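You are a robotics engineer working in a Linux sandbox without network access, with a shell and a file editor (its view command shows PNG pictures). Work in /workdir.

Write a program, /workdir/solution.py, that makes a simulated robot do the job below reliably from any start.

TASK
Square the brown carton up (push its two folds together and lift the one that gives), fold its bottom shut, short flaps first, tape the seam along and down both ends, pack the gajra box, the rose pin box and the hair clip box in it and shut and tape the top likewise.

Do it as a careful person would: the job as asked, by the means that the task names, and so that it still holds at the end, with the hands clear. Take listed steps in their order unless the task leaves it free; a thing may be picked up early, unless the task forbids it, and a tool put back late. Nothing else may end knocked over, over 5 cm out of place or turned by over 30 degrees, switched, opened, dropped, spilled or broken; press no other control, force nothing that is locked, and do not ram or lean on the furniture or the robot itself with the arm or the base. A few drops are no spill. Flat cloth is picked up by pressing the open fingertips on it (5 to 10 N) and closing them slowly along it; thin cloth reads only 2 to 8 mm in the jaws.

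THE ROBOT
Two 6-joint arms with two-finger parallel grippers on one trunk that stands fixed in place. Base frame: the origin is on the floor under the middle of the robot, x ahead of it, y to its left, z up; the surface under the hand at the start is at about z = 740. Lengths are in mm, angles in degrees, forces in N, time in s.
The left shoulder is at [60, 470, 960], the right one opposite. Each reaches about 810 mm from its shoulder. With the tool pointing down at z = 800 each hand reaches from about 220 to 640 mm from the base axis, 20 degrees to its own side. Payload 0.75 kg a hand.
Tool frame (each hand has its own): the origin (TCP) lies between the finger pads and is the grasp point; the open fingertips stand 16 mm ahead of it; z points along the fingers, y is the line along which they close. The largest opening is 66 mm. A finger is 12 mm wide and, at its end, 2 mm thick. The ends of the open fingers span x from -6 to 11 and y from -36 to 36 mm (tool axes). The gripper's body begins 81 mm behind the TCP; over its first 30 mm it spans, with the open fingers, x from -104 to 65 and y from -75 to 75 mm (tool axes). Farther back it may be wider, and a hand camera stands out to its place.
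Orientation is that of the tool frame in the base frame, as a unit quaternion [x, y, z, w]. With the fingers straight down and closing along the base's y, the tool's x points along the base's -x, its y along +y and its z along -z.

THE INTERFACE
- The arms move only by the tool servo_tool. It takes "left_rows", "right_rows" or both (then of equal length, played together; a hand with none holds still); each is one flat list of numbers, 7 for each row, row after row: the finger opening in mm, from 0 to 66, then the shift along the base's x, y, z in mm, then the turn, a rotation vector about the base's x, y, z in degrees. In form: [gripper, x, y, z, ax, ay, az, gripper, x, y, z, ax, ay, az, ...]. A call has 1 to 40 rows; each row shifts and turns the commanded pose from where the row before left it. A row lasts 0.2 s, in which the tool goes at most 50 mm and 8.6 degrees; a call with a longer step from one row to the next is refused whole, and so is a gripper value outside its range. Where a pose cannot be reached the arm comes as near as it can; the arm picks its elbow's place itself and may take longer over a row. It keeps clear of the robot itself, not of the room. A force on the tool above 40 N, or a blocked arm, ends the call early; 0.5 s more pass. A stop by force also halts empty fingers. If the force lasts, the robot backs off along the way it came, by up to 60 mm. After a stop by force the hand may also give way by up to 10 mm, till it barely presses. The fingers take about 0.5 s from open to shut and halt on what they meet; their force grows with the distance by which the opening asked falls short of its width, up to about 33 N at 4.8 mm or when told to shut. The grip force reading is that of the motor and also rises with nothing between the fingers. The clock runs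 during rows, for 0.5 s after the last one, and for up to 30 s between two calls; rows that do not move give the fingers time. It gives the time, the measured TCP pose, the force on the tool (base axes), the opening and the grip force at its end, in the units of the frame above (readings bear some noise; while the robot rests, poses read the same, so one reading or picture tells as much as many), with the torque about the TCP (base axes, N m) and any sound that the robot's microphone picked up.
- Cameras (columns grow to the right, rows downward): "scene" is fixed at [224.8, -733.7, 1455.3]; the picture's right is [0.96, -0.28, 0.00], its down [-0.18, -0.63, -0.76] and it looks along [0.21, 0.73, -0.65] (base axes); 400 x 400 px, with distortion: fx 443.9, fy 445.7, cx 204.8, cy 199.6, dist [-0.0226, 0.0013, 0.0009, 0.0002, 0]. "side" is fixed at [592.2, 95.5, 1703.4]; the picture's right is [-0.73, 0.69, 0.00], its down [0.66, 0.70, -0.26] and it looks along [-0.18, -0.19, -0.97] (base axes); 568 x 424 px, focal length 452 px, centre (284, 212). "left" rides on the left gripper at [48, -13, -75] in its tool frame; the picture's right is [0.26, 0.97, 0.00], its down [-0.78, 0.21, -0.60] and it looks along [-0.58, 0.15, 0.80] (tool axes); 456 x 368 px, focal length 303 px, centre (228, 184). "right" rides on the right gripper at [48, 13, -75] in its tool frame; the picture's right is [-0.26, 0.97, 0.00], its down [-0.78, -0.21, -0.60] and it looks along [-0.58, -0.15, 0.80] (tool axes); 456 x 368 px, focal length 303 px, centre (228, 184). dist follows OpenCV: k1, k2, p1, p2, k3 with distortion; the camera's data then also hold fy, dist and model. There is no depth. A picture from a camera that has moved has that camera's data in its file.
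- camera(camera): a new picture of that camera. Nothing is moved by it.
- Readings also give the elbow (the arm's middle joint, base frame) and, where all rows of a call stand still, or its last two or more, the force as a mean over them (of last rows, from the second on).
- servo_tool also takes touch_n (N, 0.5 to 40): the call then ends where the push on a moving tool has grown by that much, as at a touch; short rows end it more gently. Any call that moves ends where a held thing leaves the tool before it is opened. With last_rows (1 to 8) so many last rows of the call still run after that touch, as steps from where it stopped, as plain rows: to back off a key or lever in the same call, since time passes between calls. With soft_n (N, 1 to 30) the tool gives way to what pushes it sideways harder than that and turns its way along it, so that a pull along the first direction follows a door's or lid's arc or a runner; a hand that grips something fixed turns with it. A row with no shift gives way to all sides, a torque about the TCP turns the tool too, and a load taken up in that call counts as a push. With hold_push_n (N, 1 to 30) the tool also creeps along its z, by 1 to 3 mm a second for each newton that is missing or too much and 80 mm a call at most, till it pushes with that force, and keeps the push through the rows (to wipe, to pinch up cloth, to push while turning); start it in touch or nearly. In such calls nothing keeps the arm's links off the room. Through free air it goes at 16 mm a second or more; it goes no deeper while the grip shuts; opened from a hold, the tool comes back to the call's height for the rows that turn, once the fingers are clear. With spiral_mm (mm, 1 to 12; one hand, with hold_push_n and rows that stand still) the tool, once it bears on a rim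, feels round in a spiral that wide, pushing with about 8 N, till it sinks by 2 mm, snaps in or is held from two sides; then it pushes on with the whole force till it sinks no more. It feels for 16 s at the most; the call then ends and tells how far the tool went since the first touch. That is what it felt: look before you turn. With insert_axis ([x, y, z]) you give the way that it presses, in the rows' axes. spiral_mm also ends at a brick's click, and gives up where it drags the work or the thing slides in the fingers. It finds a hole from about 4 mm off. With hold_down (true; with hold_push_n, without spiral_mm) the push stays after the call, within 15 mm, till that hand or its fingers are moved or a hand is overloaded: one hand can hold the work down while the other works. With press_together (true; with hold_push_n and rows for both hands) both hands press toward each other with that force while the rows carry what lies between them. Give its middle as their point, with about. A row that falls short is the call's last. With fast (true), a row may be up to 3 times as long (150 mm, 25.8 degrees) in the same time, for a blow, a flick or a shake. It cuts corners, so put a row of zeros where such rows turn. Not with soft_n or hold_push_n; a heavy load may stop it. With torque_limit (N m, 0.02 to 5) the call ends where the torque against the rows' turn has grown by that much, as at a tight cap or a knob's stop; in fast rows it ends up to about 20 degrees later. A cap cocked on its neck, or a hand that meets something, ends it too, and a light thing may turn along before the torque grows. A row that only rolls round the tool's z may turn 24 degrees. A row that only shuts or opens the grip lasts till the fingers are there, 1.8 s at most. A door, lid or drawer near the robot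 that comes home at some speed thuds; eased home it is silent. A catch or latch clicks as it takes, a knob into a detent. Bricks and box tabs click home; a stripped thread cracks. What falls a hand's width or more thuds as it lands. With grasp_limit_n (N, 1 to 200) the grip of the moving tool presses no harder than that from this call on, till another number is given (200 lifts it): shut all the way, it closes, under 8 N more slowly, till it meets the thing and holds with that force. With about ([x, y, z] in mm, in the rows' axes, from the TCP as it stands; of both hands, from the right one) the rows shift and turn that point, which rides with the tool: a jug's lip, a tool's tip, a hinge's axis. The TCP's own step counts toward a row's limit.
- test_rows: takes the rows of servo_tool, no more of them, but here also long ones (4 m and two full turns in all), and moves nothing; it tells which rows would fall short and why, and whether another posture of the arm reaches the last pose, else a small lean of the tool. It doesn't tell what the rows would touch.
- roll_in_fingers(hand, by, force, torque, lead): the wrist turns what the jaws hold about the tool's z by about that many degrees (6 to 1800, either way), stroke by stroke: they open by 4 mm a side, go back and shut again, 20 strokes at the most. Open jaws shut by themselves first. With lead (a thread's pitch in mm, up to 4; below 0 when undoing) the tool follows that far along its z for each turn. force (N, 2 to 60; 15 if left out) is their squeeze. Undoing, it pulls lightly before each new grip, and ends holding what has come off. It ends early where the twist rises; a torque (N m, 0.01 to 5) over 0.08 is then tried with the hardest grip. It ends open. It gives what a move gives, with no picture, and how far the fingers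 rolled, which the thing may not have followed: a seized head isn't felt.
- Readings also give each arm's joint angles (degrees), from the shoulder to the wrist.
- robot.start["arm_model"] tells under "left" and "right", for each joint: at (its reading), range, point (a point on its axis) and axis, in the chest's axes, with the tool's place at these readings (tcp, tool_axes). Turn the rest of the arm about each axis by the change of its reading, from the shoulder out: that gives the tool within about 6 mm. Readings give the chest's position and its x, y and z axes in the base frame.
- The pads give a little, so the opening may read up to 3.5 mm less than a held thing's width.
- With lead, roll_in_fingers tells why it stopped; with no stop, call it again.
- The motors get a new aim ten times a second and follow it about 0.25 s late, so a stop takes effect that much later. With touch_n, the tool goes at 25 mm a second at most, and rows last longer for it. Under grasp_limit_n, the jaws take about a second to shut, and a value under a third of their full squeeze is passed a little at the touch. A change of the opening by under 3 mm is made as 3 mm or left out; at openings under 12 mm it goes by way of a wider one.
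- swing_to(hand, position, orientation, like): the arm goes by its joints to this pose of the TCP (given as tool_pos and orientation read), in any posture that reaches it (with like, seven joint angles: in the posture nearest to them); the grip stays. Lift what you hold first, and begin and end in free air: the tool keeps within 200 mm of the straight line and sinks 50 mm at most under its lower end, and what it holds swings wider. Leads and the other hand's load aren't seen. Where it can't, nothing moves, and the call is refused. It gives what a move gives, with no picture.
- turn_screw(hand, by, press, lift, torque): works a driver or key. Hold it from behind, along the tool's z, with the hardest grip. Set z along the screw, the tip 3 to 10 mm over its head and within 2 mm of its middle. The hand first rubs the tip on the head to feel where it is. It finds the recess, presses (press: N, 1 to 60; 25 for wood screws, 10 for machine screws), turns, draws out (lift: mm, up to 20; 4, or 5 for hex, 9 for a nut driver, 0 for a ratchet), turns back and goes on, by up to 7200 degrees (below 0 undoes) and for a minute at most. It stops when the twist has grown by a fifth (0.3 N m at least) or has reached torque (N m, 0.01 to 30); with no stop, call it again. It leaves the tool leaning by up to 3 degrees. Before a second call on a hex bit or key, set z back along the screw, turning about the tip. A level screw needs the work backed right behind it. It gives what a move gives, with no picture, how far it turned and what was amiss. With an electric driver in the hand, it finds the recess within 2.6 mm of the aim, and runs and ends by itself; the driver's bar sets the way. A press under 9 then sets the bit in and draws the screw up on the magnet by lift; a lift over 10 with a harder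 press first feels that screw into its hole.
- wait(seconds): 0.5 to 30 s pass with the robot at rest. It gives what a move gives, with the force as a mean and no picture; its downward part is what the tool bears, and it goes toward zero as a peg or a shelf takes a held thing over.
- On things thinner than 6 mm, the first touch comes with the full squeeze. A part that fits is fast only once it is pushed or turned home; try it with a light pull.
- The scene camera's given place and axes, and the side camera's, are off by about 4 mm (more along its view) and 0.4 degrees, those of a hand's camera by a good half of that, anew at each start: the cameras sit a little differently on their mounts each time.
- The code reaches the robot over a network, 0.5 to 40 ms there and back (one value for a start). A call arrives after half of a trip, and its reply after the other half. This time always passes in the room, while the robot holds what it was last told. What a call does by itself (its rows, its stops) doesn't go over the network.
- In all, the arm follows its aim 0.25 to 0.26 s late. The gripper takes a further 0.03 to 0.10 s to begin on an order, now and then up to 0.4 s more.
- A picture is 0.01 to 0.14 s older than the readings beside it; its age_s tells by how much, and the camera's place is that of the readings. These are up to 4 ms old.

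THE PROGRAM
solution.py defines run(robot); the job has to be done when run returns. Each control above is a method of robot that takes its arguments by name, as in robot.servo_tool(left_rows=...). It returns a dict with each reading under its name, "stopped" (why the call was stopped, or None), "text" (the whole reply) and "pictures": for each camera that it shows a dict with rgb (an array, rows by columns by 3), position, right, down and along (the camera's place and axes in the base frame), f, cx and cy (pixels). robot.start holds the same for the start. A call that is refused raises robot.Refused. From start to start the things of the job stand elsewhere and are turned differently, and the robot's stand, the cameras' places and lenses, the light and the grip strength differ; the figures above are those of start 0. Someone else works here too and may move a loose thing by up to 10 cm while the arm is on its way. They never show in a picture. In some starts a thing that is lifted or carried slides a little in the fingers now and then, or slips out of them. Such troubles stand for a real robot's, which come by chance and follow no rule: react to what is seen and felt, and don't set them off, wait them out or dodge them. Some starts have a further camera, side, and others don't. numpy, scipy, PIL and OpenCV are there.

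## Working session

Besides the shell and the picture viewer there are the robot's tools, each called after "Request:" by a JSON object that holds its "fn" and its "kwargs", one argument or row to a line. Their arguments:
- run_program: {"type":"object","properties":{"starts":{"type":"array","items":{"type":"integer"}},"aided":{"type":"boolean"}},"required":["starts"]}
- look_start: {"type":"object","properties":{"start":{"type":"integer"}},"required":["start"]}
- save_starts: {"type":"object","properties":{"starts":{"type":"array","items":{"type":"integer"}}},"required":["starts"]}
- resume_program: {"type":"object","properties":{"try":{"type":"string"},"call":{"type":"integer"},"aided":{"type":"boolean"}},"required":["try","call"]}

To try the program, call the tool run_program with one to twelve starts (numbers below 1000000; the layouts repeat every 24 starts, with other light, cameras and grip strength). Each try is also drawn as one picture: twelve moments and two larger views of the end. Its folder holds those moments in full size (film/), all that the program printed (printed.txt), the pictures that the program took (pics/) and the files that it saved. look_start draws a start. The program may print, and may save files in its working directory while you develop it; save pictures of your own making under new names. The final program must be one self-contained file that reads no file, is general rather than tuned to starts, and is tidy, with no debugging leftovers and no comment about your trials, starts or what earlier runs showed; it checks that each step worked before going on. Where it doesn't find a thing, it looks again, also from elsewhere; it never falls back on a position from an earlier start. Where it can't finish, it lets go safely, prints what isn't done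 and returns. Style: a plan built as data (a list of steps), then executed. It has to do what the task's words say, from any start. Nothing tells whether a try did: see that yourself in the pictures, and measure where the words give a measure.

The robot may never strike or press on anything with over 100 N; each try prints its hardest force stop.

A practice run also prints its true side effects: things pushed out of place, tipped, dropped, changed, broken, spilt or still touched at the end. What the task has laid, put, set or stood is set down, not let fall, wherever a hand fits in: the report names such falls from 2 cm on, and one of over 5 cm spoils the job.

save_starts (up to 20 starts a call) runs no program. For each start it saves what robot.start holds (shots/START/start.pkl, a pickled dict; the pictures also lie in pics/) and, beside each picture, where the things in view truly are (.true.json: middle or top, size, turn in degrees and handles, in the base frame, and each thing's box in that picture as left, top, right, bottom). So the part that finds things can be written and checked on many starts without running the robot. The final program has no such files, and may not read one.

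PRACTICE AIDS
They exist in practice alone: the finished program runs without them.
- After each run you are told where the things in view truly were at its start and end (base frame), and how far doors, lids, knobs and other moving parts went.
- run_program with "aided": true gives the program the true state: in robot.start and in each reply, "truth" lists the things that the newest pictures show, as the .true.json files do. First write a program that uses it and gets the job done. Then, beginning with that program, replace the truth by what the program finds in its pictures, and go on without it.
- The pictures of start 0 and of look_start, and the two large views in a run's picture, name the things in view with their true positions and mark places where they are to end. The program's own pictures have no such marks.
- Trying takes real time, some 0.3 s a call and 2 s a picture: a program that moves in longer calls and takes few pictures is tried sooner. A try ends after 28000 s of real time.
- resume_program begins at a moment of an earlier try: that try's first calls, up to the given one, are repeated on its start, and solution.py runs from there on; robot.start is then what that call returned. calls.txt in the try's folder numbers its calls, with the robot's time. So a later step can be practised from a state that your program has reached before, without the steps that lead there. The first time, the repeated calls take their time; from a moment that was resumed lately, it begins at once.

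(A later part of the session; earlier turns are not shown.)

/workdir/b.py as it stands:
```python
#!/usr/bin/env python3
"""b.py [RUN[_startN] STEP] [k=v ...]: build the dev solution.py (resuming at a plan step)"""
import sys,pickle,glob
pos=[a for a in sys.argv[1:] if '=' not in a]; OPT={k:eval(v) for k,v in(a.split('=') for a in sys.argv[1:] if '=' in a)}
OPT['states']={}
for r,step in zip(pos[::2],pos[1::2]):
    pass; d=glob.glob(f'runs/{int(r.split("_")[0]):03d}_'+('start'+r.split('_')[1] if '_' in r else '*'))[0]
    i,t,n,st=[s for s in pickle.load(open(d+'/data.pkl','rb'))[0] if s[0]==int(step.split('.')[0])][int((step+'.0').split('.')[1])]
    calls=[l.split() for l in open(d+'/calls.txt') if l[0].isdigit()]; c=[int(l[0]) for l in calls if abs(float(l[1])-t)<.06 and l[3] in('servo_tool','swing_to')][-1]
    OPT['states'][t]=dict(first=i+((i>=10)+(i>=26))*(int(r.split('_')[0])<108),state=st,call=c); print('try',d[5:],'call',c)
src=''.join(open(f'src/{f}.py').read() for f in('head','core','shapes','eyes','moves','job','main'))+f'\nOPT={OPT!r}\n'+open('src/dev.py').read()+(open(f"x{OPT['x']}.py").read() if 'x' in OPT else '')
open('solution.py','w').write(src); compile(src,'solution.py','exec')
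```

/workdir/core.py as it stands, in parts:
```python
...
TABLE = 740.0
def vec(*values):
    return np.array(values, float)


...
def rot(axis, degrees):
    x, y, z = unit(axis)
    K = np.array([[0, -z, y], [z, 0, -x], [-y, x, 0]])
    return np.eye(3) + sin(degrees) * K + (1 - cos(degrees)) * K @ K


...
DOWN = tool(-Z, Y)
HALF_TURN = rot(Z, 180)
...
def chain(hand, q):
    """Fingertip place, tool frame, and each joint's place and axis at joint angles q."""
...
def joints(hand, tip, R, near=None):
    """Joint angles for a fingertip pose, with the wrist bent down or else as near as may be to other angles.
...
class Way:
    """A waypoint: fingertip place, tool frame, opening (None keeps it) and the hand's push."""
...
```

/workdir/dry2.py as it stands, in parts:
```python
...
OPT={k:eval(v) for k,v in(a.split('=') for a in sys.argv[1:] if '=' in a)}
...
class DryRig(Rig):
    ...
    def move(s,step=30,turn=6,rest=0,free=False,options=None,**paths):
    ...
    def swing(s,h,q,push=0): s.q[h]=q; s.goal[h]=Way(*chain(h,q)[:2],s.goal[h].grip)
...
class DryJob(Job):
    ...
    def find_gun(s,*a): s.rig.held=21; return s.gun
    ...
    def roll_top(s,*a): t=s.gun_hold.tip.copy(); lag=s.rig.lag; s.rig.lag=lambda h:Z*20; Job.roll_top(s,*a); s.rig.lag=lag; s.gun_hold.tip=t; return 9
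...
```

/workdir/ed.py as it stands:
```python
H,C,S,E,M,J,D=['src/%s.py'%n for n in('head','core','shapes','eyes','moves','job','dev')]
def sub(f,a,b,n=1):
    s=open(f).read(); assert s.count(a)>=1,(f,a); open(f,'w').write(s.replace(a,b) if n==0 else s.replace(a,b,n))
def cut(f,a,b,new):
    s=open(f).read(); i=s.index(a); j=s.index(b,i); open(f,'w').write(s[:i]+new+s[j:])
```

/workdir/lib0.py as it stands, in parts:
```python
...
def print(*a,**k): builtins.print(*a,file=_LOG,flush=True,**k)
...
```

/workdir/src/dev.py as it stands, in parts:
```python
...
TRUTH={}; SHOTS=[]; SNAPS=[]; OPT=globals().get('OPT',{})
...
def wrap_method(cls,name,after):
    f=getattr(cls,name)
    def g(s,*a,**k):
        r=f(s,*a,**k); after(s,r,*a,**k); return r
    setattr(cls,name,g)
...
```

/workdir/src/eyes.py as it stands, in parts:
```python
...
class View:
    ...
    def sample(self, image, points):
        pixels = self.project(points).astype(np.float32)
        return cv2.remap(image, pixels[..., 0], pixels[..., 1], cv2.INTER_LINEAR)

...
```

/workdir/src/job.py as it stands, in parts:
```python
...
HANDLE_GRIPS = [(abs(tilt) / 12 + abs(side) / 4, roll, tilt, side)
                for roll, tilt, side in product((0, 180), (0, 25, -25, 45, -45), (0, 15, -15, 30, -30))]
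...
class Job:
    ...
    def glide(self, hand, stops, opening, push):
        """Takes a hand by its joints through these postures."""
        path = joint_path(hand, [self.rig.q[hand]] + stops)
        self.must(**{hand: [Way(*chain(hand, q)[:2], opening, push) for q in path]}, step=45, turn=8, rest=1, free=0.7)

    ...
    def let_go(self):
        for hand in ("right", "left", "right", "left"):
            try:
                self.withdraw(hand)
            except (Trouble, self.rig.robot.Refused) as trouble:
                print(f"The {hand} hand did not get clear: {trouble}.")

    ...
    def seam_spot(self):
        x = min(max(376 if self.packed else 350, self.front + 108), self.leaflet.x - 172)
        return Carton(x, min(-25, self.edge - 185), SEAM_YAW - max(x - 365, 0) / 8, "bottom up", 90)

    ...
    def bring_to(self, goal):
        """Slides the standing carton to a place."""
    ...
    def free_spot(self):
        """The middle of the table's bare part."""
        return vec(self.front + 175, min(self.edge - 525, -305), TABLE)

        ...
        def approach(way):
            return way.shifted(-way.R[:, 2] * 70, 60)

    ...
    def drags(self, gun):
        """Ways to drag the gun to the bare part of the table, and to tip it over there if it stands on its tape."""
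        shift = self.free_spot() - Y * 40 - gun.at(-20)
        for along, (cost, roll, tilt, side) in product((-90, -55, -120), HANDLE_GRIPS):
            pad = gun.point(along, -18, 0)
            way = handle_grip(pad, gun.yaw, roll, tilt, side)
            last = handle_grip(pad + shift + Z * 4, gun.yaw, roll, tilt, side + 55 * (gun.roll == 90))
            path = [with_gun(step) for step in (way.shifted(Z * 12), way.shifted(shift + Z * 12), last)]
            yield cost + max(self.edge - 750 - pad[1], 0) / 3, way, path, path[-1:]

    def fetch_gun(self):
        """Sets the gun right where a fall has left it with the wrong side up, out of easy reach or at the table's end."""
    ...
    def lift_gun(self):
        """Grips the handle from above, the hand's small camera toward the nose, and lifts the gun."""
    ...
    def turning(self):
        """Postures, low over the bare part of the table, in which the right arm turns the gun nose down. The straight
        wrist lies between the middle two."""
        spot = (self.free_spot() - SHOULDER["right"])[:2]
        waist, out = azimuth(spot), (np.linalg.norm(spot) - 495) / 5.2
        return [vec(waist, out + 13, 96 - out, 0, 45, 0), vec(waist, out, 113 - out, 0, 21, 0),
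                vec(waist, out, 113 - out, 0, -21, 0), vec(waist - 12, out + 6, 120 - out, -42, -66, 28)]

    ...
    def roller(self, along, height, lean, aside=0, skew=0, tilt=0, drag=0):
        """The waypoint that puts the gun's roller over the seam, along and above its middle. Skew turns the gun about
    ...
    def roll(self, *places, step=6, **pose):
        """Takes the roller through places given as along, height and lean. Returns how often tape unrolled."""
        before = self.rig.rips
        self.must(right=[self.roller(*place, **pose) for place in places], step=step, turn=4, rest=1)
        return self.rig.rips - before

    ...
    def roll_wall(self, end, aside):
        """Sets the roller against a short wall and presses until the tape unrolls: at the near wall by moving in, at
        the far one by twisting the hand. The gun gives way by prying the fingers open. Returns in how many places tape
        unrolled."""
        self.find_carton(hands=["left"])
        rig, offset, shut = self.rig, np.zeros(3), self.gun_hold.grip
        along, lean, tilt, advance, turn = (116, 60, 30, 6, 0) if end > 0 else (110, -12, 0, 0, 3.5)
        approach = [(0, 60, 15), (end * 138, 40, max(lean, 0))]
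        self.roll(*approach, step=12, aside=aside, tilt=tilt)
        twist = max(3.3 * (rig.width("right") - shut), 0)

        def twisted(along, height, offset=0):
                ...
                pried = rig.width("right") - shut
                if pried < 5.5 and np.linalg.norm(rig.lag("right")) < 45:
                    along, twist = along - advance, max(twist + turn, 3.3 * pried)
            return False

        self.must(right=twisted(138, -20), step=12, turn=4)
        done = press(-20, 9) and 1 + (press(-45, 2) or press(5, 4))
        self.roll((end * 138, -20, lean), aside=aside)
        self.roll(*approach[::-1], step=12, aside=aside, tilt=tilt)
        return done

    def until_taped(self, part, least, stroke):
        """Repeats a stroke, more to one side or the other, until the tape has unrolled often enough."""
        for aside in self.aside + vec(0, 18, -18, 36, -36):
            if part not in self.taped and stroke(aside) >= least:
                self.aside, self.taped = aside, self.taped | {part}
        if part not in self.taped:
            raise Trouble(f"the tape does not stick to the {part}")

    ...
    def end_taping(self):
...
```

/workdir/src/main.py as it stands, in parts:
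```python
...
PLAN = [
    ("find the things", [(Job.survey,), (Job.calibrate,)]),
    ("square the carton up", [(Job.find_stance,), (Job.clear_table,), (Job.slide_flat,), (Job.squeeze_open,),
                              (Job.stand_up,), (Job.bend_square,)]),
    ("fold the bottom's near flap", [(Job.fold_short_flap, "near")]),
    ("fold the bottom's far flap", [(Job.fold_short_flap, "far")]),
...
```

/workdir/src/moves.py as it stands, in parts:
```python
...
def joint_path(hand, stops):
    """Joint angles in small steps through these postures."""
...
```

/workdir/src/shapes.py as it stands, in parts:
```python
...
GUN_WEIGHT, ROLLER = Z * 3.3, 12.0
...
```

```bash
cd /workdir && cat > e57.py <<'EOF'
from ed import *
sub(J,'product((-90, -55, -120), HANDLE_GRIPS)','product((-95, -76, -120), HANDLE_GRIPS)')
sub(J,'vec(self.front + 175, min(self.edge - 525, -305), TABLE)','vec(self.front + 185, min(self.edge - 525, -305), TABLE)')
sub(J,'vec(0, 18, -18, 36, -36)','vec(0, 12, -12, 27, -27)')
sub(J,'''        self.roll(*approach[::-1], step=12, aside=aside, tilt=tilt)
        return done''','''        self.roll(*approach[::-1], step=12, aside=aside, tilt=tilt)
        if not done:
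            self.roll_top(0, -25, aside)
        return done''')
sub(J,'''Returns in how many places tape
        unrolled."""''','''Returns in how many places tape
        unrolled; if in none, the gun may have slid, which a touch of the top tells."""''')
EOF
python3 e57.py; cat > x8.py <<'EOF'
def drops(s):
    import random
    rnd=random.Random(int(s.edge*7+s.gun.x*100)); rig=s.rig; s.bring_to(s.seam_spot())
    def tg():
        g=TRUTH['red tape gun']; return f"T {vec(*g['centre'])-s.free_spot()} yaw{g['yaw']:.0f} tilt{g['tilt']} n{rig.robot.n-g['n']}"
    for k,phase in enumerate(rnd.sample([0,1,2,2,2,3,4,4,5],OPT.get('drops',8))):
        try:
            a,b,c,d=s.turning(); s.lift_gun(); q0=rig.q['right']
            def throw(stops,f,turn=8):
                path=joint_path('right',[rig.q['right']]+stops)
                rig.move(right=[Way(*chain('right',q)[:2],66*(i>=f*len(path)),GUN_WEIGHT) for i,q in enumerate(path)],step=45,turn=turn,rest=3)
            if phase==0: throw([a],rnd.uniform(.2,.9))
            elif phase==1: s.glide('right',[a],0,GUN_WEIGHT); throw([b],.3)
            else:
                s.glide('right',[a,b],0,GUN_WEIGHT)
                if phase==2: throw([b-vec(0,0,0,0,10,0)],0)
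                else:
                    rig.swing('right',c,GUN_WEIGHT)
                    if phase==3: throw([d],rnd.uniform(0,.6))
                    else:
                        s.glide('right',[d],0,GUN_WEIGHT)
                        if phase==4: throw([c,c+vec(0,0,0,0,10,0)],.7)
                        else:
                            s.gun_hold=Way(vec(-185,33,-18),rot(Y,-8)@DOWN@HALF_TURN); r=s.roller(-70,140,15); throw([joints('right',r.tip,r.R,rig.q['right'])],rnd.uniform(0,.2))
            s.let_go(); g=s.find_gun(); print(f'drop {phase} [{rig.robot.n}] roll {g.roll}',tg()); n=rig.robot.n
        except (Trouble,rig.robot.Refused) as e:
            print('  trouble',e); s.let_go(); n=0
        for t in range(3):
            try: s.fetch_gun(); break
            except (Trouble,rig.robot.Refused) as e: print('  fetch trouble',e,tg()); s.let_go()
        else: raise RuntimeError('lost')
        if rig.robot.n>n+3: print(f'  fetched [{rig.robot.n}]',tg())
    s.end_taping()
wrap_method(Job,'handle_gun',lambda s,r,g,o:print('   ',o.__name__,f'{g.x:.0f},{g.y:.0f},{g.yaw:.0f} roll{g.roll} [{s.rig.robot.n}]'))
PLAN[2:]=[('drops',[(drops,)])]
EOF
./b.py x=8 cap=3; OMP_NUM_THREADS=1 timeout 500 ./dry2.py 2 5 14 17 first=10 last=14
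```

```text
L2 (4s) 
L5 (6s) 
L14 (4s) 
L17 (3s) 
```

```bash
cd /workdir && ls && wc -l src/*.py && cat x8.py 2>/dev/null | head -120; ls src
```

```text
b.py
bak
core.py
crop.py
d1.py
dev.py
dry.py
dry2.py
dump.py
e1.py
e10.py
e10b.py
e11.py
e12.py
e12b.py
e13.py
e14.py
e15.py
e16.py
e17.py
e18.py
e19.py
e2.py
e20.py
e21.py
e22.py
e23.py
e24.py
e25.py
e26.py
e27.py
e28.py
e29.py
e3.py
e30.py
e31.py
e32.py
e33.py
e34.py
e35.py
e36.py
e37.py
e38.py
e39.py
e4.py
e40.py
e41.py
e42.py
e43.py
e44.py
e45.py
e46.py
e47.py
e48.py
e49.py
e5.py
e50.py
e51.py
e52.py
e53.py
e54.py
e55.py
e56.py
e57.py
e6.py
e7.py
e8.py
e9.py
ed.py
f2.py
flap.py
fric.py
fric2.py
g2.py
g3.py
gun.py
jl.py
last.sh
lay.py
lg.sh
lib0.py
log.txt
lv.sh
m.png
mk.sh
mont.py
off.py
pics
res.py
runs
sc2.py
sc3.py
sc4.py
sc5.py
sc6.py
scan.py
shots
sil.py
solution.py
src
start0
t1.py
t10.py
t11.py
t12.py
t13.py
t14.py
t15.py
t16.py
t17.py
t18.py
t19.py
t2.py
t20.py
t21.py
t22.py
t23.py
t24.py
t25.py
t26.py
t27.py
t28.py
t29.py
t3.py
t30.py
t31.py
t32.py
t33.py
t34.py
t4.py
t5.py
t6.py
t7.py
t8.py
t9.py
tr.sh
v
vis.py
x1.py
x2.py
x3.py
x4.py
x5.py
x6.py
x7.py
x8.py
   313 src/core.py
   159 src/dev.py
   341 src/eyes.py
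    10 src/head.py
  1028 src/job.py
    48 src/main.py
   111 src/moves.py
   211 src/shapes.py
  2221 total
def drops(s):
    import random
    rnd=random.Random(int(s.edge*7+s.gun.x*100)); rig=s.rig; s.bring_to(s.seam_spot())
    def tg():
        g=TRUTH['red tape gun']; return f"T {vec(*g['centre'])-s.free_spot()} yaw{g['yaw']:.0f} tilt{g['tilt']} n{rig.robot.n-g['n']}"
    for k,phase in enumerate(rnd.sample([0,1,2,2,2,3,4,4,5],OPT.get('drops',8))):
        try:
            a,b,c,d=s.turning(); s.lift_gun(); q0=rig.q['right']
            def throw(stops,f,turn=8):
                path=joint_path('right',[rig.q['right']]+stops)
                rig.move(right=[Way(*chain('right',q)[:2],66*(i>=f*len(path)),GUN_WEIGHT) for i,q in enumerate(path)],step=45,turn=turn,rest=3)
            if phase==0: throw([a],rnd.uniform(.2,.9))
            elif phase==1: s.glide('right',[a],0,GUN_WEIGHT); throw([b],.3)
            else:
                s.glide('right',[a,b],0,GUN_WEIGHT)
                if phase==2: throw([b-vec(0,0,0,0,10,0)],0)
                else:
                    rig.swing('right',c,GUN_WEIGHT)
                    if phase==3: throw([d],rnd.uniform(0,.6))
                    else:
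                        s.glide('right',[d],0,GUN_WEIGHT)
                        if phase==4: throw([c,c+vec(0,0,0,0,10,0)],.7)
                        else:
                            s.gun_hold=Way(vec(-185,33,-18),rot(Y,-8)@DOWN@HALF_TURN); r=s.roller(-70,140,15); throw([joints('right',r.tip,r.R,rig.q['right'])],rnd.uniform(0,.2))
            s.let_go(); g=s.find_gun(); print(f'drop {phase} [{rig.robot.n}] roll {g.roll}',tg()); n=rig.robot.n
        except (Trouble,rig.robot.Refused) as e:
            print('  trouble',e); s.let_go(); n=0
        for t in range(3):
            try: s.fetch_gun(); break
            except (Trouble,rig.robot.Refused) as e: print('  fetch trouble',e,tg()); s.let_go()
        else: raise RuntimeError('lost')
        if rig.robot.n>n+3: print(f'  fetched [{rig.robot.n}]',tg())
    s.end_taping()
wrap_method(Job,'handle_gun',lambda s,r,g,o:print('   ',o.__name__,f'{g.x:.0f},{g.y:.0f},{g.yaw:.0f} roll{g.roll} [{s.rig.robot.n}]'))
PLAN[2:]=[('drops',[(drops,)])]
core.py
dev.py
eyes.py
head.py
job.py
main.py
moves.py
shapes.py
```

```bash
cd /workdir && cat src/head.py src/core.py src/moves.py src/main.py
```

```text
"""Squares up a flat carton, folds and tapes its bottom, packs three boxes in it, and folds and tapes its top."""

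import re
from dataclasses import dataclass, replace
from itertools import product

import cv2
import numpy as np
from scipy.optimize import least_squares
from scipy.spatial.transform import Rotation

# ---------------------------------------------------------------- geometry

X, Y, Z = np.eye(3)
HANDS = ("left", "right")
TABLE = 740.0


def vec(*values):
    return np.array(values, float)


def unit(v):
    return np.asarray(v, float) / np.linalg.norm(v)


def level(v):
    """The horizontal direction of a vector."""
    return unit(vec(v[0], v[1], 0))


def az(degrees):
    """The horizontal direction with this azimuth."""
    return vec(np.cos(np.radians(degrees)), np.sin(np.radians(degrees)), 0)


def azimuth(v):
    return np.degrees(np.arctan2(v[1], v[0]))


def wrap(degrees, period=360):
    return (degrees + period / 2) % period - period / 2


def sin(degrees):
    return np.sin(np.radians(degrees))


def cos(degrees):
    return np.cos(np.radians(degrees))


def rmat(rotation_vector):
    return Rotation.from_rotvec(rotation_vector, degrees=True).as_matrix()


def rvec(R):
    return Rotation.from_matrix(R).as_rotvec(degrees=True)


def rot(axis, degrees):
    x, y, z = unit(axis)
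    K = np.array([[0, -z, y], [z, 0, -x], [-y, x, 0]])
    return np.eye(3) + sin(degrees) * K + (1 - cos(degrees)) * K @ K


def slerp(A, B, t):
    return rmat(rvec(B @ A.T) * t) @ A


def tool(z, y):
    """The tool frame whose fingers point along z and close along y."""
    z = unit(z)
    y = unit(y - z * np.dot(y, z))
    return np.column_stack([np.cross(y, z), y, z])


def leaning(d, tilt):
    """Fingers side by side, tilted from straight down toward the direction d."""
    return tool(unit(d) * sin(tilt) - Z * cos(tilt), np.cross(Z, d))


DOWN = tool(-Z, Y)
HALF_TURN = rot(Z, 180)

# ---------------------------------------------------------------- the arms

SHOULDER = {"left": vec(60, 470, 960), "right": vec(60, -470, 960)}
MIRROR = {"left": -1, "right": 1}
UPPER_ARM, FOREARM, HAND, TIP = vec(60, 0, 300), 300.0, 215.7, 16.0
FLANGE = np.array([[0, 0, 1], [0, 1, 0], [-1, 0, 0.0]])
STIFFNESS = vec(60, 250, 220, 30, 100, 30)  # N m per radian
FRICTION = vec(0.28, 0.57, 0.49, 0.11, 0.10, 0.27)  # degrees that a moving joint trails
SAG = vec(0, 1.0, 1.25, 7.0, 5.0, 0)  # degrees per metre of lever


def chain(hand, q):
    """Fingertip place, tool frame, and each joint's place and axis at joint angles q."""
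    s = MIRROR[hand]
    waist = rot(Z, s * q[0])
    elbow = SHOULDER[hand] + waist @ rot(Y, q[1]) @ UPPER_ARM
    fore = waist @ rot(Y, q[1] + q[2] - 90) @ rot(X, s * q[3])
    wrist = elbow + fore[:, 0] * FOREARM
    R = fore @ rot(Y, q[4]) @ rot(X, s * q[5]) @ FLANGE
    places = np.array([SHOULDER[hand], SHOULDER[hand], elbow, wrist, wrist, wrist])
    axes = np.array([s * Z, waist[:, 1], waist[:, 1], s * fore[:, 0], fore[:, 1], s * R[:, 2]])
    return wrist + R[:, 2] * HAND, R, places, axes


def joints(hand, tip, R, near=None):
    """Joint angles for a fingertip pose, with the wrist bent down or else as near as may be to other angles.
    Beyond the reach they are those of the stretched arm."""
    s = MIRROR[hand]
    w = tip - R[:, 2] * HAND - SHOULDER[hand]
    upper = np.linalg.norm(UPPER_ARM)
    d = min(np.linalg.norm(w), upper + FOREARM - 1)
    at_shoulder = np.degrees(np.arccos((upper**2 + d**2 - FOREARM**2) / (2 * upper * d)))
    at_elbow = np.degrees(np.arccos((upper**2 + FOREARM**2 - d**2) / (2 * upper * FOREARM)))
    crank = np.degrees(np.arctan2(UPPER_ARM[0], UPPER_ARM[2]))
    q2 = 90 - np.degrees(np.arctan2(w[2], np.hypot(w[0], w[1]))) - at_shoulder - crank
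    q3 = 180 - at_elbow + crank
    M = (rot(Z, azimuth(w)) @ rot(Y, q2 + q3 - 90)).T @ R @ FLANGE.T
    q4, q6 = np.degrees(np.arctan2([M[1, 0], M[0, 1]], [-M[2, 0], M[0, 2]]))
    q = vec(s * azimuth(w), q2, q3, s * q4, np.degrees(np.arccos(np.clip(M[0, 0], -1, 1))), s * q6)
    if near is None:
        return q
    both = [near + wrap(p - near) for p in (q, q * vec(1, 1, 1, 1, -1, 1) + vec(0, 0, 0, 180, 0, 180))]
    return min(both, key=lambda p: np.abs(p - near).sum())


def densely(ways):
    """The waypoints, with more in between."""
    yield ways[0]
    for a, b in zip(ways, ways[1:]):
        count = 1 + int(max(np.linalg.norm(b.tip - a.tip) / 30, np.linalg.norm(rvec(b.R @ a.R.T)) / 15))
        yield from (a.toward(b, (i + 1) / count) for i in range(count))


def margin(hand, ways, near=None):
    """How far, roughly in degrees, a path stays from the arm's limits (below 0: beyond them)."""
    least = np.inf
    for way in densely(ways):
        q = near = joints(hand, way.tip, way.R, near)
        reach = np.linalg.norm(way.tip - way.R[:, 2] * HAND - SHOULDER[hand])
        least = min(least, (597 - reach) / 2, 68 - q[1], 150 - q[2], 168 - abs(q[3]),
                    116 - q[4], q[4] + 98, abs(q[4]) - 12, 171 - abs(q[5]))
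    return least


def give(hand, q, push):
    """Degrees by which the joints yield to the arm's weight and to the hand's push."""
    tip, R, places, axes = chain(hand, q)

    def lever(point, force):
        return np.sum(np.cross(point - places, force) * axes, axis=1) / 1000

    elbow, wrist = places[2], places[3]
    weight = (lever(wrist + R[:, 2] * 80, -Z) + lever((elbow + wrist) / 2, -Z) * vec(0, 1, 1, 0, 0, 0)
              + lever(elbow, -Z) * vec(0, 1.5, 0, 0, 0, 0))
    return SAG * weight - np.degrees(lever(tip, push) / STIFFNESS)


class Way:
    """A waypoint: fingertip place, tool frame, opening (None keeps it) and the hand's push."""

    def __init__(self, tip, R, grip=None, push=(0, 0, 0)):
        self.tip, self.R, self.grip, self.push = np.asarray(tip, float), R, grip, np.asarray(push, float)

    def shifted(self, by, grip=None, push=(0, 0, 0)):
        return Way(self.tip + by, self.R, grip, push)

    def toward(self, end, share):
        return Way(self.tip + (end.tip - self.tip) * share, slerp(self.R, end.R, share),
                   self.grip if end.grip is None else end.grip, self.push + (end.push - self.push) * share)


class Trouble(Exception):
    """A step did not work."""


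class Rig:
    """Moves the fingertips along waypoints, making up for the joints' zero errors, sag and friction."""

    def __init__(self, robot):
        self.robot = robot
        self.reading = robot.start
        self.sent, self.goal, self.q, self.aim, self.slack = {}, {}, {}, {}, {}
        self.zero = {hand: np.zeros(6) for hand in HANDS}
        self.relaxed, self.rips, self.stop = set(), 0, ""
        for hand in HANDS:
            self.restart(hand, 66.0)
            self.sent[hand] = (vec(*self.reading[hand + "_tool_pos"]) + Z * 8, DOWN)

    def note(self, reply):
        self.reading = reply
        self.rips += reply.get("heard", "").count("rip")
        return reply

    def read_angles(self, hand):
        R = Rotation.from_quat(self.reading[hand + "_orientation"]).as_matrix()
        rough = np.delete(vec(*self.reading[hand + "_joint angles"]), 2)
        return joints(hand, vec(*self.reading[hand + "_tool_pos"]) + R[:, 2] * TIP, R, rough)

    def angles(self, hand):
        return self.read_angles(hand) + self.zero[hand]

    def pose(self, hand):
        return chain(hand, self.angles(hand))[:2]

    def set_zero(self, hand, zero):
        self.q[hand], self.zero[hand] = self.q[hand] + zero - self.zero[hand], zero
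        self.goal[hand] = Way(*chain(hand, self.q[hand])[:2], self.goal[hand].grip)

    def force(self, hand):
        return vec(*self.reading.get(hand + "_mean force", self.reading[hand + "_ft_force"]))

    def lag(self, hand):
        return self.pose(hand)[0] - self.goal[hand].tip

    def width(self, hand):
        return self.reading[hand + "_grip_width"]

    def restart(self, hand, grip):
        """After a stop the robot takes the measured pose as its command."""
        self.goal[hand] = Way(*self.pose(hand), grip)
        q = self.q[hand] = self.angles(hand)
        self.aim[hand], self.slack[hand] = q - self.zero[hand] - give(hand, q, np.zeros(3)), np.zeros(6)
        self.sent[hand] = self.command(hand, self.goal[hand])

    def halt(self, *moved):
        """After a stop these hands stay where they are. Others are sent to their goals again with the next move."""
        goals, self.relaxed = dict(self.goal), set(HANDS)
        for hand in HANDS:
            self.restart(hand, goals[hand].grip)
        self.goal.update({hand: goals[hand] for hand in HANDS if hand not in moved})

    def command(self, hand, way):
        """The TCP pose to ask for so that the hand gets to this waypoint."""
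        q = self.q[hand] = joints(hand, way.tip, way.R, self.q[hand])
        aim = q - self.zero[hand] - give(hand, q, way.push)
        self.slack[hand] = np.clip(self.slack[hand] + (aim - self.aim[hand]) / 0.4, -1, 1)
        self.aim[hand] = aim
        tip, R = chain(hand, aim + FRICTION * self.slack[hand] * (abs(q[4]) > 8))[:2]
        return tip - R[:, 2] * TIP, R

    def subdivide(self, paths, step, turn):
        """The hands' waypoints side by side, in steps of a row's length."""
        plan, starts = [], self.goal
        for i in range(max(map(len, paths.values()))):
            ends = {hand: path[min(i, len(path) - 1)] for hand, path in paths.items()}
            count = 1 + int(max(max(np.linalg.norm(end.tip - starts[hand].tip) / step,
                                    np.linalg.norm(rvec(end.R @ starts[hand].R.T)) / turn)
                                for hand, end in ends.items()) - 1e-6)
            plan += [{hand: starts[hand].toward(end, (j + 1) / count) for hand, end in ends.items()}
                     for j in range(count)]
            starts = plan[-1]
        return plan

    def play(self, plan, options):
        """Plays as much of a plan as fits in one call. Returns for each row how much of the plan lay before it."""
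        held = {hand: self.goal[hand] for hand in self.relaxed}
        rows, marks = {hand: [] for hand in {**held, **plan[0]}}, []
        for mark, ways in enumerate(plan):
            if len(marks) > 34:
                break
            steps = {}
            for hand, way in {**held, **ways}.items():
                p, R = self.command(hand, way)
                steps[hand] = np.r_[p - self.sent[hand][0], rvec(R @ self.sent[hand][1].T)]
                self.goal[hand], self.sent[hand] = way, (p, R)
            parts = 1 + int(max(max(np.linalg.norm(s[:3]) / 48, np.linalg.norm(s[3:]) / 8.3) for s in steps.values()))
            marks += [mark] * parts
            for hand, s in steps.items():
                rows[hand] += [float(self.goal[hand].grip), *(s / parts).tolist()] * parts
        self.relaxed = set()
        self.note(self.robot.servo_tool(**{hand + "_rows": rows[hand] for hand in rows}, **options))
        return marks

    def move(self, step=30, turn=6, rest=0, free=0, options=None, **paths):
        """Plays each hand's waypoints, together. A free move also corrects that share of what the model missed.
        Returns whether it ran to its end; it goes on where a row fell only a little short."""
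        plan = self.subdivide({hand: path if isinstance(path, list) else [path] for hand, path in paths.items()},
                              step, turn)
        plan += plan[-1:] * rest
        while plan:
            widths = {hand: self.width(hand) for hand in paths}
            marks = self.play(plan, options or {})
            done = marks[-1] + 1
            self.stop = self.reading["stopped"] or "".join(str(self.reading[key]) for key in self.reading if "out of reach" in key)
            if self.stop:
                short = [float(mm) + 2 * float(turn) for mm, turn in re.findall(r"short by (\S+) mm and (\S+)", self.stop)]
                kept = all(self.goal[hand].grip > 0 or widths[hand] < 1 or self.width(hand) > max(0.6 * widths[hand], 1)
                           for hand in paths)
                if not (max(short) < 16 if short else "left the tool" in self.stop and kept):
                    self.halt(*paths)
                    return False
                self.halt()
                row = re.search(r"row (\d+)", self.stop)
                done = marks[min(int(row[1]), len(marks)) - 1] + 1 if row else done
            plan = plan[done:]
        for hand in set(paths) - self.relaxed if free else ():
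            (tip, R), goal, (p, S) = self.pose(hand), self.goal[hand], self.sent[hand]
            miss = tip - R[:, 2] * TIP - goal.tip + goal.R[:, 2] * TIP
            self.sent[hand] = (p + miss * free, S @ slerp(np.eye(3), goal.R.T @ R, free))
        return True

    def swing(self, hand, q, push=(0, 0, 0)):
        """Goes by the joints to a posture; unlike a move, this can pass the straight wrist."""
        self.q[hand], goal = q, Way(*chain(hand, q)[:2], self.goal[hand].grip, push)
        p, R = self.command(hand, goal)
        self.note(self.robot.swing_to(hand=hand, position=p.tolist(), like=np.insert(self.aim[hand], 2, 0).tolist(),
                                      orientation=Rotation.from_matrix(R).as_quat().tolist()))
        self.sent[hand], self.goal[hand] = (p, R), goal
        if self.reading["stopped"]:
            self.halt(hand)
            raise Trouble(self.reading["stopped"].split(";")[0])

    def shift(self, hand, by, grip=None, **how):
        return self.move(**{hand: self.goal[hand].shifted(by, grip)}, **how)

    def grip(self, hand, opening, rest=3):
        goal = self.goal[hand]
        return self.move(**{hand: goal.shifted(0, opening, goal.push)}, rest=rest)

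# ---------------------------------------------------------------- planning free moves


def clearance(ways, blocks, opening=None, load=None):
    """The least distance of a hand, and of the points it carries, from some blocks."""
    points = []
    for way in ways:
        opening = opening if way.grip is None else way.grip
        local = hand_points(opening or 0) if load is None else np.r_[hand_points(opening or 0), load]
        points.append(way.tip + local @ way.R.T)
    return min([block.distance(np.concatenate(points)).min() for block in blocks], default=np.inf)


def ease(hand, ways, blocks):
    """Up to 24 for a path that keeps off the arm's limits and the blocks; 0 where it cannot be taken."""
    room = min(clearance(densely(ways), blocks), 12)
    play = min(margin(hand, ways), 12) if room > 0 else 0
    return room + play if play > 0 else 0


def choose(hand, options, blocks=()):
    """Of (cost, waypoints, result) options, the result that is easiest for its cost."""
    best = (-np.inf, None)
    for cost, ways, result in sorted(options, key=lambda option: option[0]):
        if 24 - cost <= best[0]:
            break
        value = ease(hand, ways, blocks)
        if value and value - cost > best[0]:
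            best = (value - cost, result)
    return best[1]


def joint_path(hand, stops):
    """Joint angles in small steps through these postures."""
    path = []
    for a, b in zip(stops, stops[1:]):
        count = 1 + int(np.abs((b - a) / vec(4, 5, 5, 7, 7, 7)).max())
        path += [a + (b - a) * t for t in np.arange(1, count + 1) / count]
    return path


def route(hand, first, last, blocks, opening, load=None):
    """Postures to pass between two postures so as to keep clear of the blocks."""
    def lifted(q, height):
        tip, R = chain(hand, q)[:2]
        return joints(hand, tip + Z * height, R, q)

    def room(path):
        return clearance([Way(*chain(hand, q)[:2]) for q in path], blocks, opening, load)

    enough, best = min(25, room([first, last]) - 3), (-np.inf, None)
    for up, over, back in sorted(product((0, 50, 110, 180), (0, 50, 110, 180), (0, 15, 35)),
                                 key=lambda option: option[0] + option[1] + 6 * option[2]):
        a, b = lifted(first, up), lifted(last, over)
        stops = [first, a, (a + b) / 2 - vec(0, back, 0, 0, 0, 0), b, last]
        if all(np.all(np.abs(q - stop)[3:] < 45) and q[4] < 122 for q, stop in ((a, first), (b, last))):
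            best = max(best, (room(joint_path(hand, stops)), stops), key=lambda option: option[0])
        if best[0] >= enough:
            break
    return best[1]


def touch_down(way):
    """Waypoints that ease a hand down onto something hard and then build up its push."""
    return ([way.shifted(Z * height, way.grip) for height in range(15, -1, -3)]
            + [way.shifted(0, way.grip, way.push * share) for share in (0.3, 0.65, 1)])


def box_grip(box, tilt=0, along=0, side=0, depth=20):
    """The fingertips' pose for holding a box across its width."""
    return Way(box.at(along, 0, box.foot + box.size[2] - depth), rot(az(box.yaw), side) @ leaning(az(box.yaw), tilt))


def carried(way, frame):
    """A function that gives the waypoint for other places of a frame (origin, axes) that is fixed to the hand."""
    tip, R = frame[1].T @ (way.tip - frame[0]), frame[1].T @ way.R
    return lambda origin, axes, **more: Way(origin + axes @ tip, axes @ R, **more)


def wall_frame(carton):
    """The frame of the long wall by which the carton is stood up and carried."""
    (hinge, out), k = carton.hinge("right"), carton.frame()[3]
    return hinge, np.column_stack([np.cross(out, k), out, k])


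def gun_grip(gun):
    """The fingertips' pose for holding the lying gun by its handle."""
    tip, R = gun.at(-43, -18, TABLE + 3), rot(Z, gun.yaw) @ DOWN @ HALF_TURN
    roll = joints("right", tip, R)[5]
    return Way(tip, R @ rot(Z, np.clip(roll, -167, 167) - roll), 55)


def handle_grip(pad, yaw, roll, tilt, side=0):
    """The fingertips' pose that puts the pads at a place on the fallen gun's handle."""
    R = rot(az(yaw), side) @ leaning(az(yaw), tilt) @ rot(Z, roll)
    return Way(pad + R[:, 2] * 20, R)


def with_gun(way):
    """The nearest waypoint that the right arm reaches while it carries the gun."""
    wrist = way.tip - way.R[:, 2] * HAND - SHOULDER["right"]
    out, roll = np.hypot(*wrist[:2]), joints("right", way.tip, way.R)[5]
    shift = np.clip(out, 280, np.sqrt(575**2 - wrist[2]**2)) - out
    return Way(way.tip + level(wrist) * shift, way.R @ rot(Z, np.clip(roll, -160, 160) - roll), 0, GUN_WEIGHT)


def gun_axes(t, lean):
    """The axes of the gun hanging nose down, leaning toward the direction t in which it travels."""
    nose, flank = -Z * cos(lean) - t * sin(lean), np.cross(Z, t)
    return np.column_stack([nose, np.cross(flank, nose), flank])


# ---------------------------------------------------------------- the plan

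# Each stage is a list of steps. After trouble its stage begins again; steps that are done already do nothing.
PLAN = [
    ("find the things", [(Job.survey,), (Job.calibrate,)]),
    ("square the carton up", [(Job.find_stance,), (Job.clear_table,), (Job.slide_flat,), (Job.squeeze_open,),
                              (Job.stand_up,), (Job.bend_square,)]),
    ("fold the bottom's near flap", [(Job.fold_short_flap, "near")]),
    ("fold the bottom's far flap", [(Job.fold_short_flap, "far")]),
    ("shut and tape the bottom", [(Job.fetch_gun,), (Job.shut_long_flaps,), (Job.tack_seam,), (Job.tape_seam,)]),
    ("put the tape gun back", [(Job.end_taping,)]),
    ("turn the carton over", [(Job.push_aside,), (Job.turn_over,)]),
    ("make room for the hand", [(Job.open_flap,)]),
    ("pack the gajra box", [(Job.hand_over, "gajra box"), (Job.pack, "gajra box", -1)]),
    ("pack the hair clip box", [(Job.hand_over, "hair clip box"), (Job.pack, "hair clip box", 1)]),
    ("pack the rose pin box", [(Job.hand_over, "rose pin box"), (Job.pack, "rose pin box", 0)]),
    ("fold the top's near flap", [(Job.fold_short_flap, "near")]),
    ("fold the top's far flap", [(Job.fold_short_flap, "far")]),
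    ("raise the long flap again", [(Job.raise_flap,)]),
    ("shut and tape the top", [(Job.fetch_gun,), (Job.shut_long_flaps,), (Job.tack_seam,), (Job.tape_seam,)]),
    ("put the tape gun back", [(Job.end_taping,)]),
]
ATTEMPTS = 5


def execute(job, name, steps):
    """Returns whether the stage got done."""
    for attempt in range(ATTEMPTS):
        job.attempt = attempt
        try:
            for action, *arguments in steps:
                action(job, *arguments)
            return True
        except (Trouble, job.rig.robot.Refused) as trouble:
            print(f"Trying to {name}: {trouble}.")
            job.let_go()
    return False


def run(robot):
    job = Job(robot)
    for done, (name, steps) in enumerate(PLAN):
        if not execute(job, name, steps):
            print("Not done: " + "; ".join(name for name, _ in PLAN[done:]) + ".")
            return
    print("The carton is packed and taped shut.")
```

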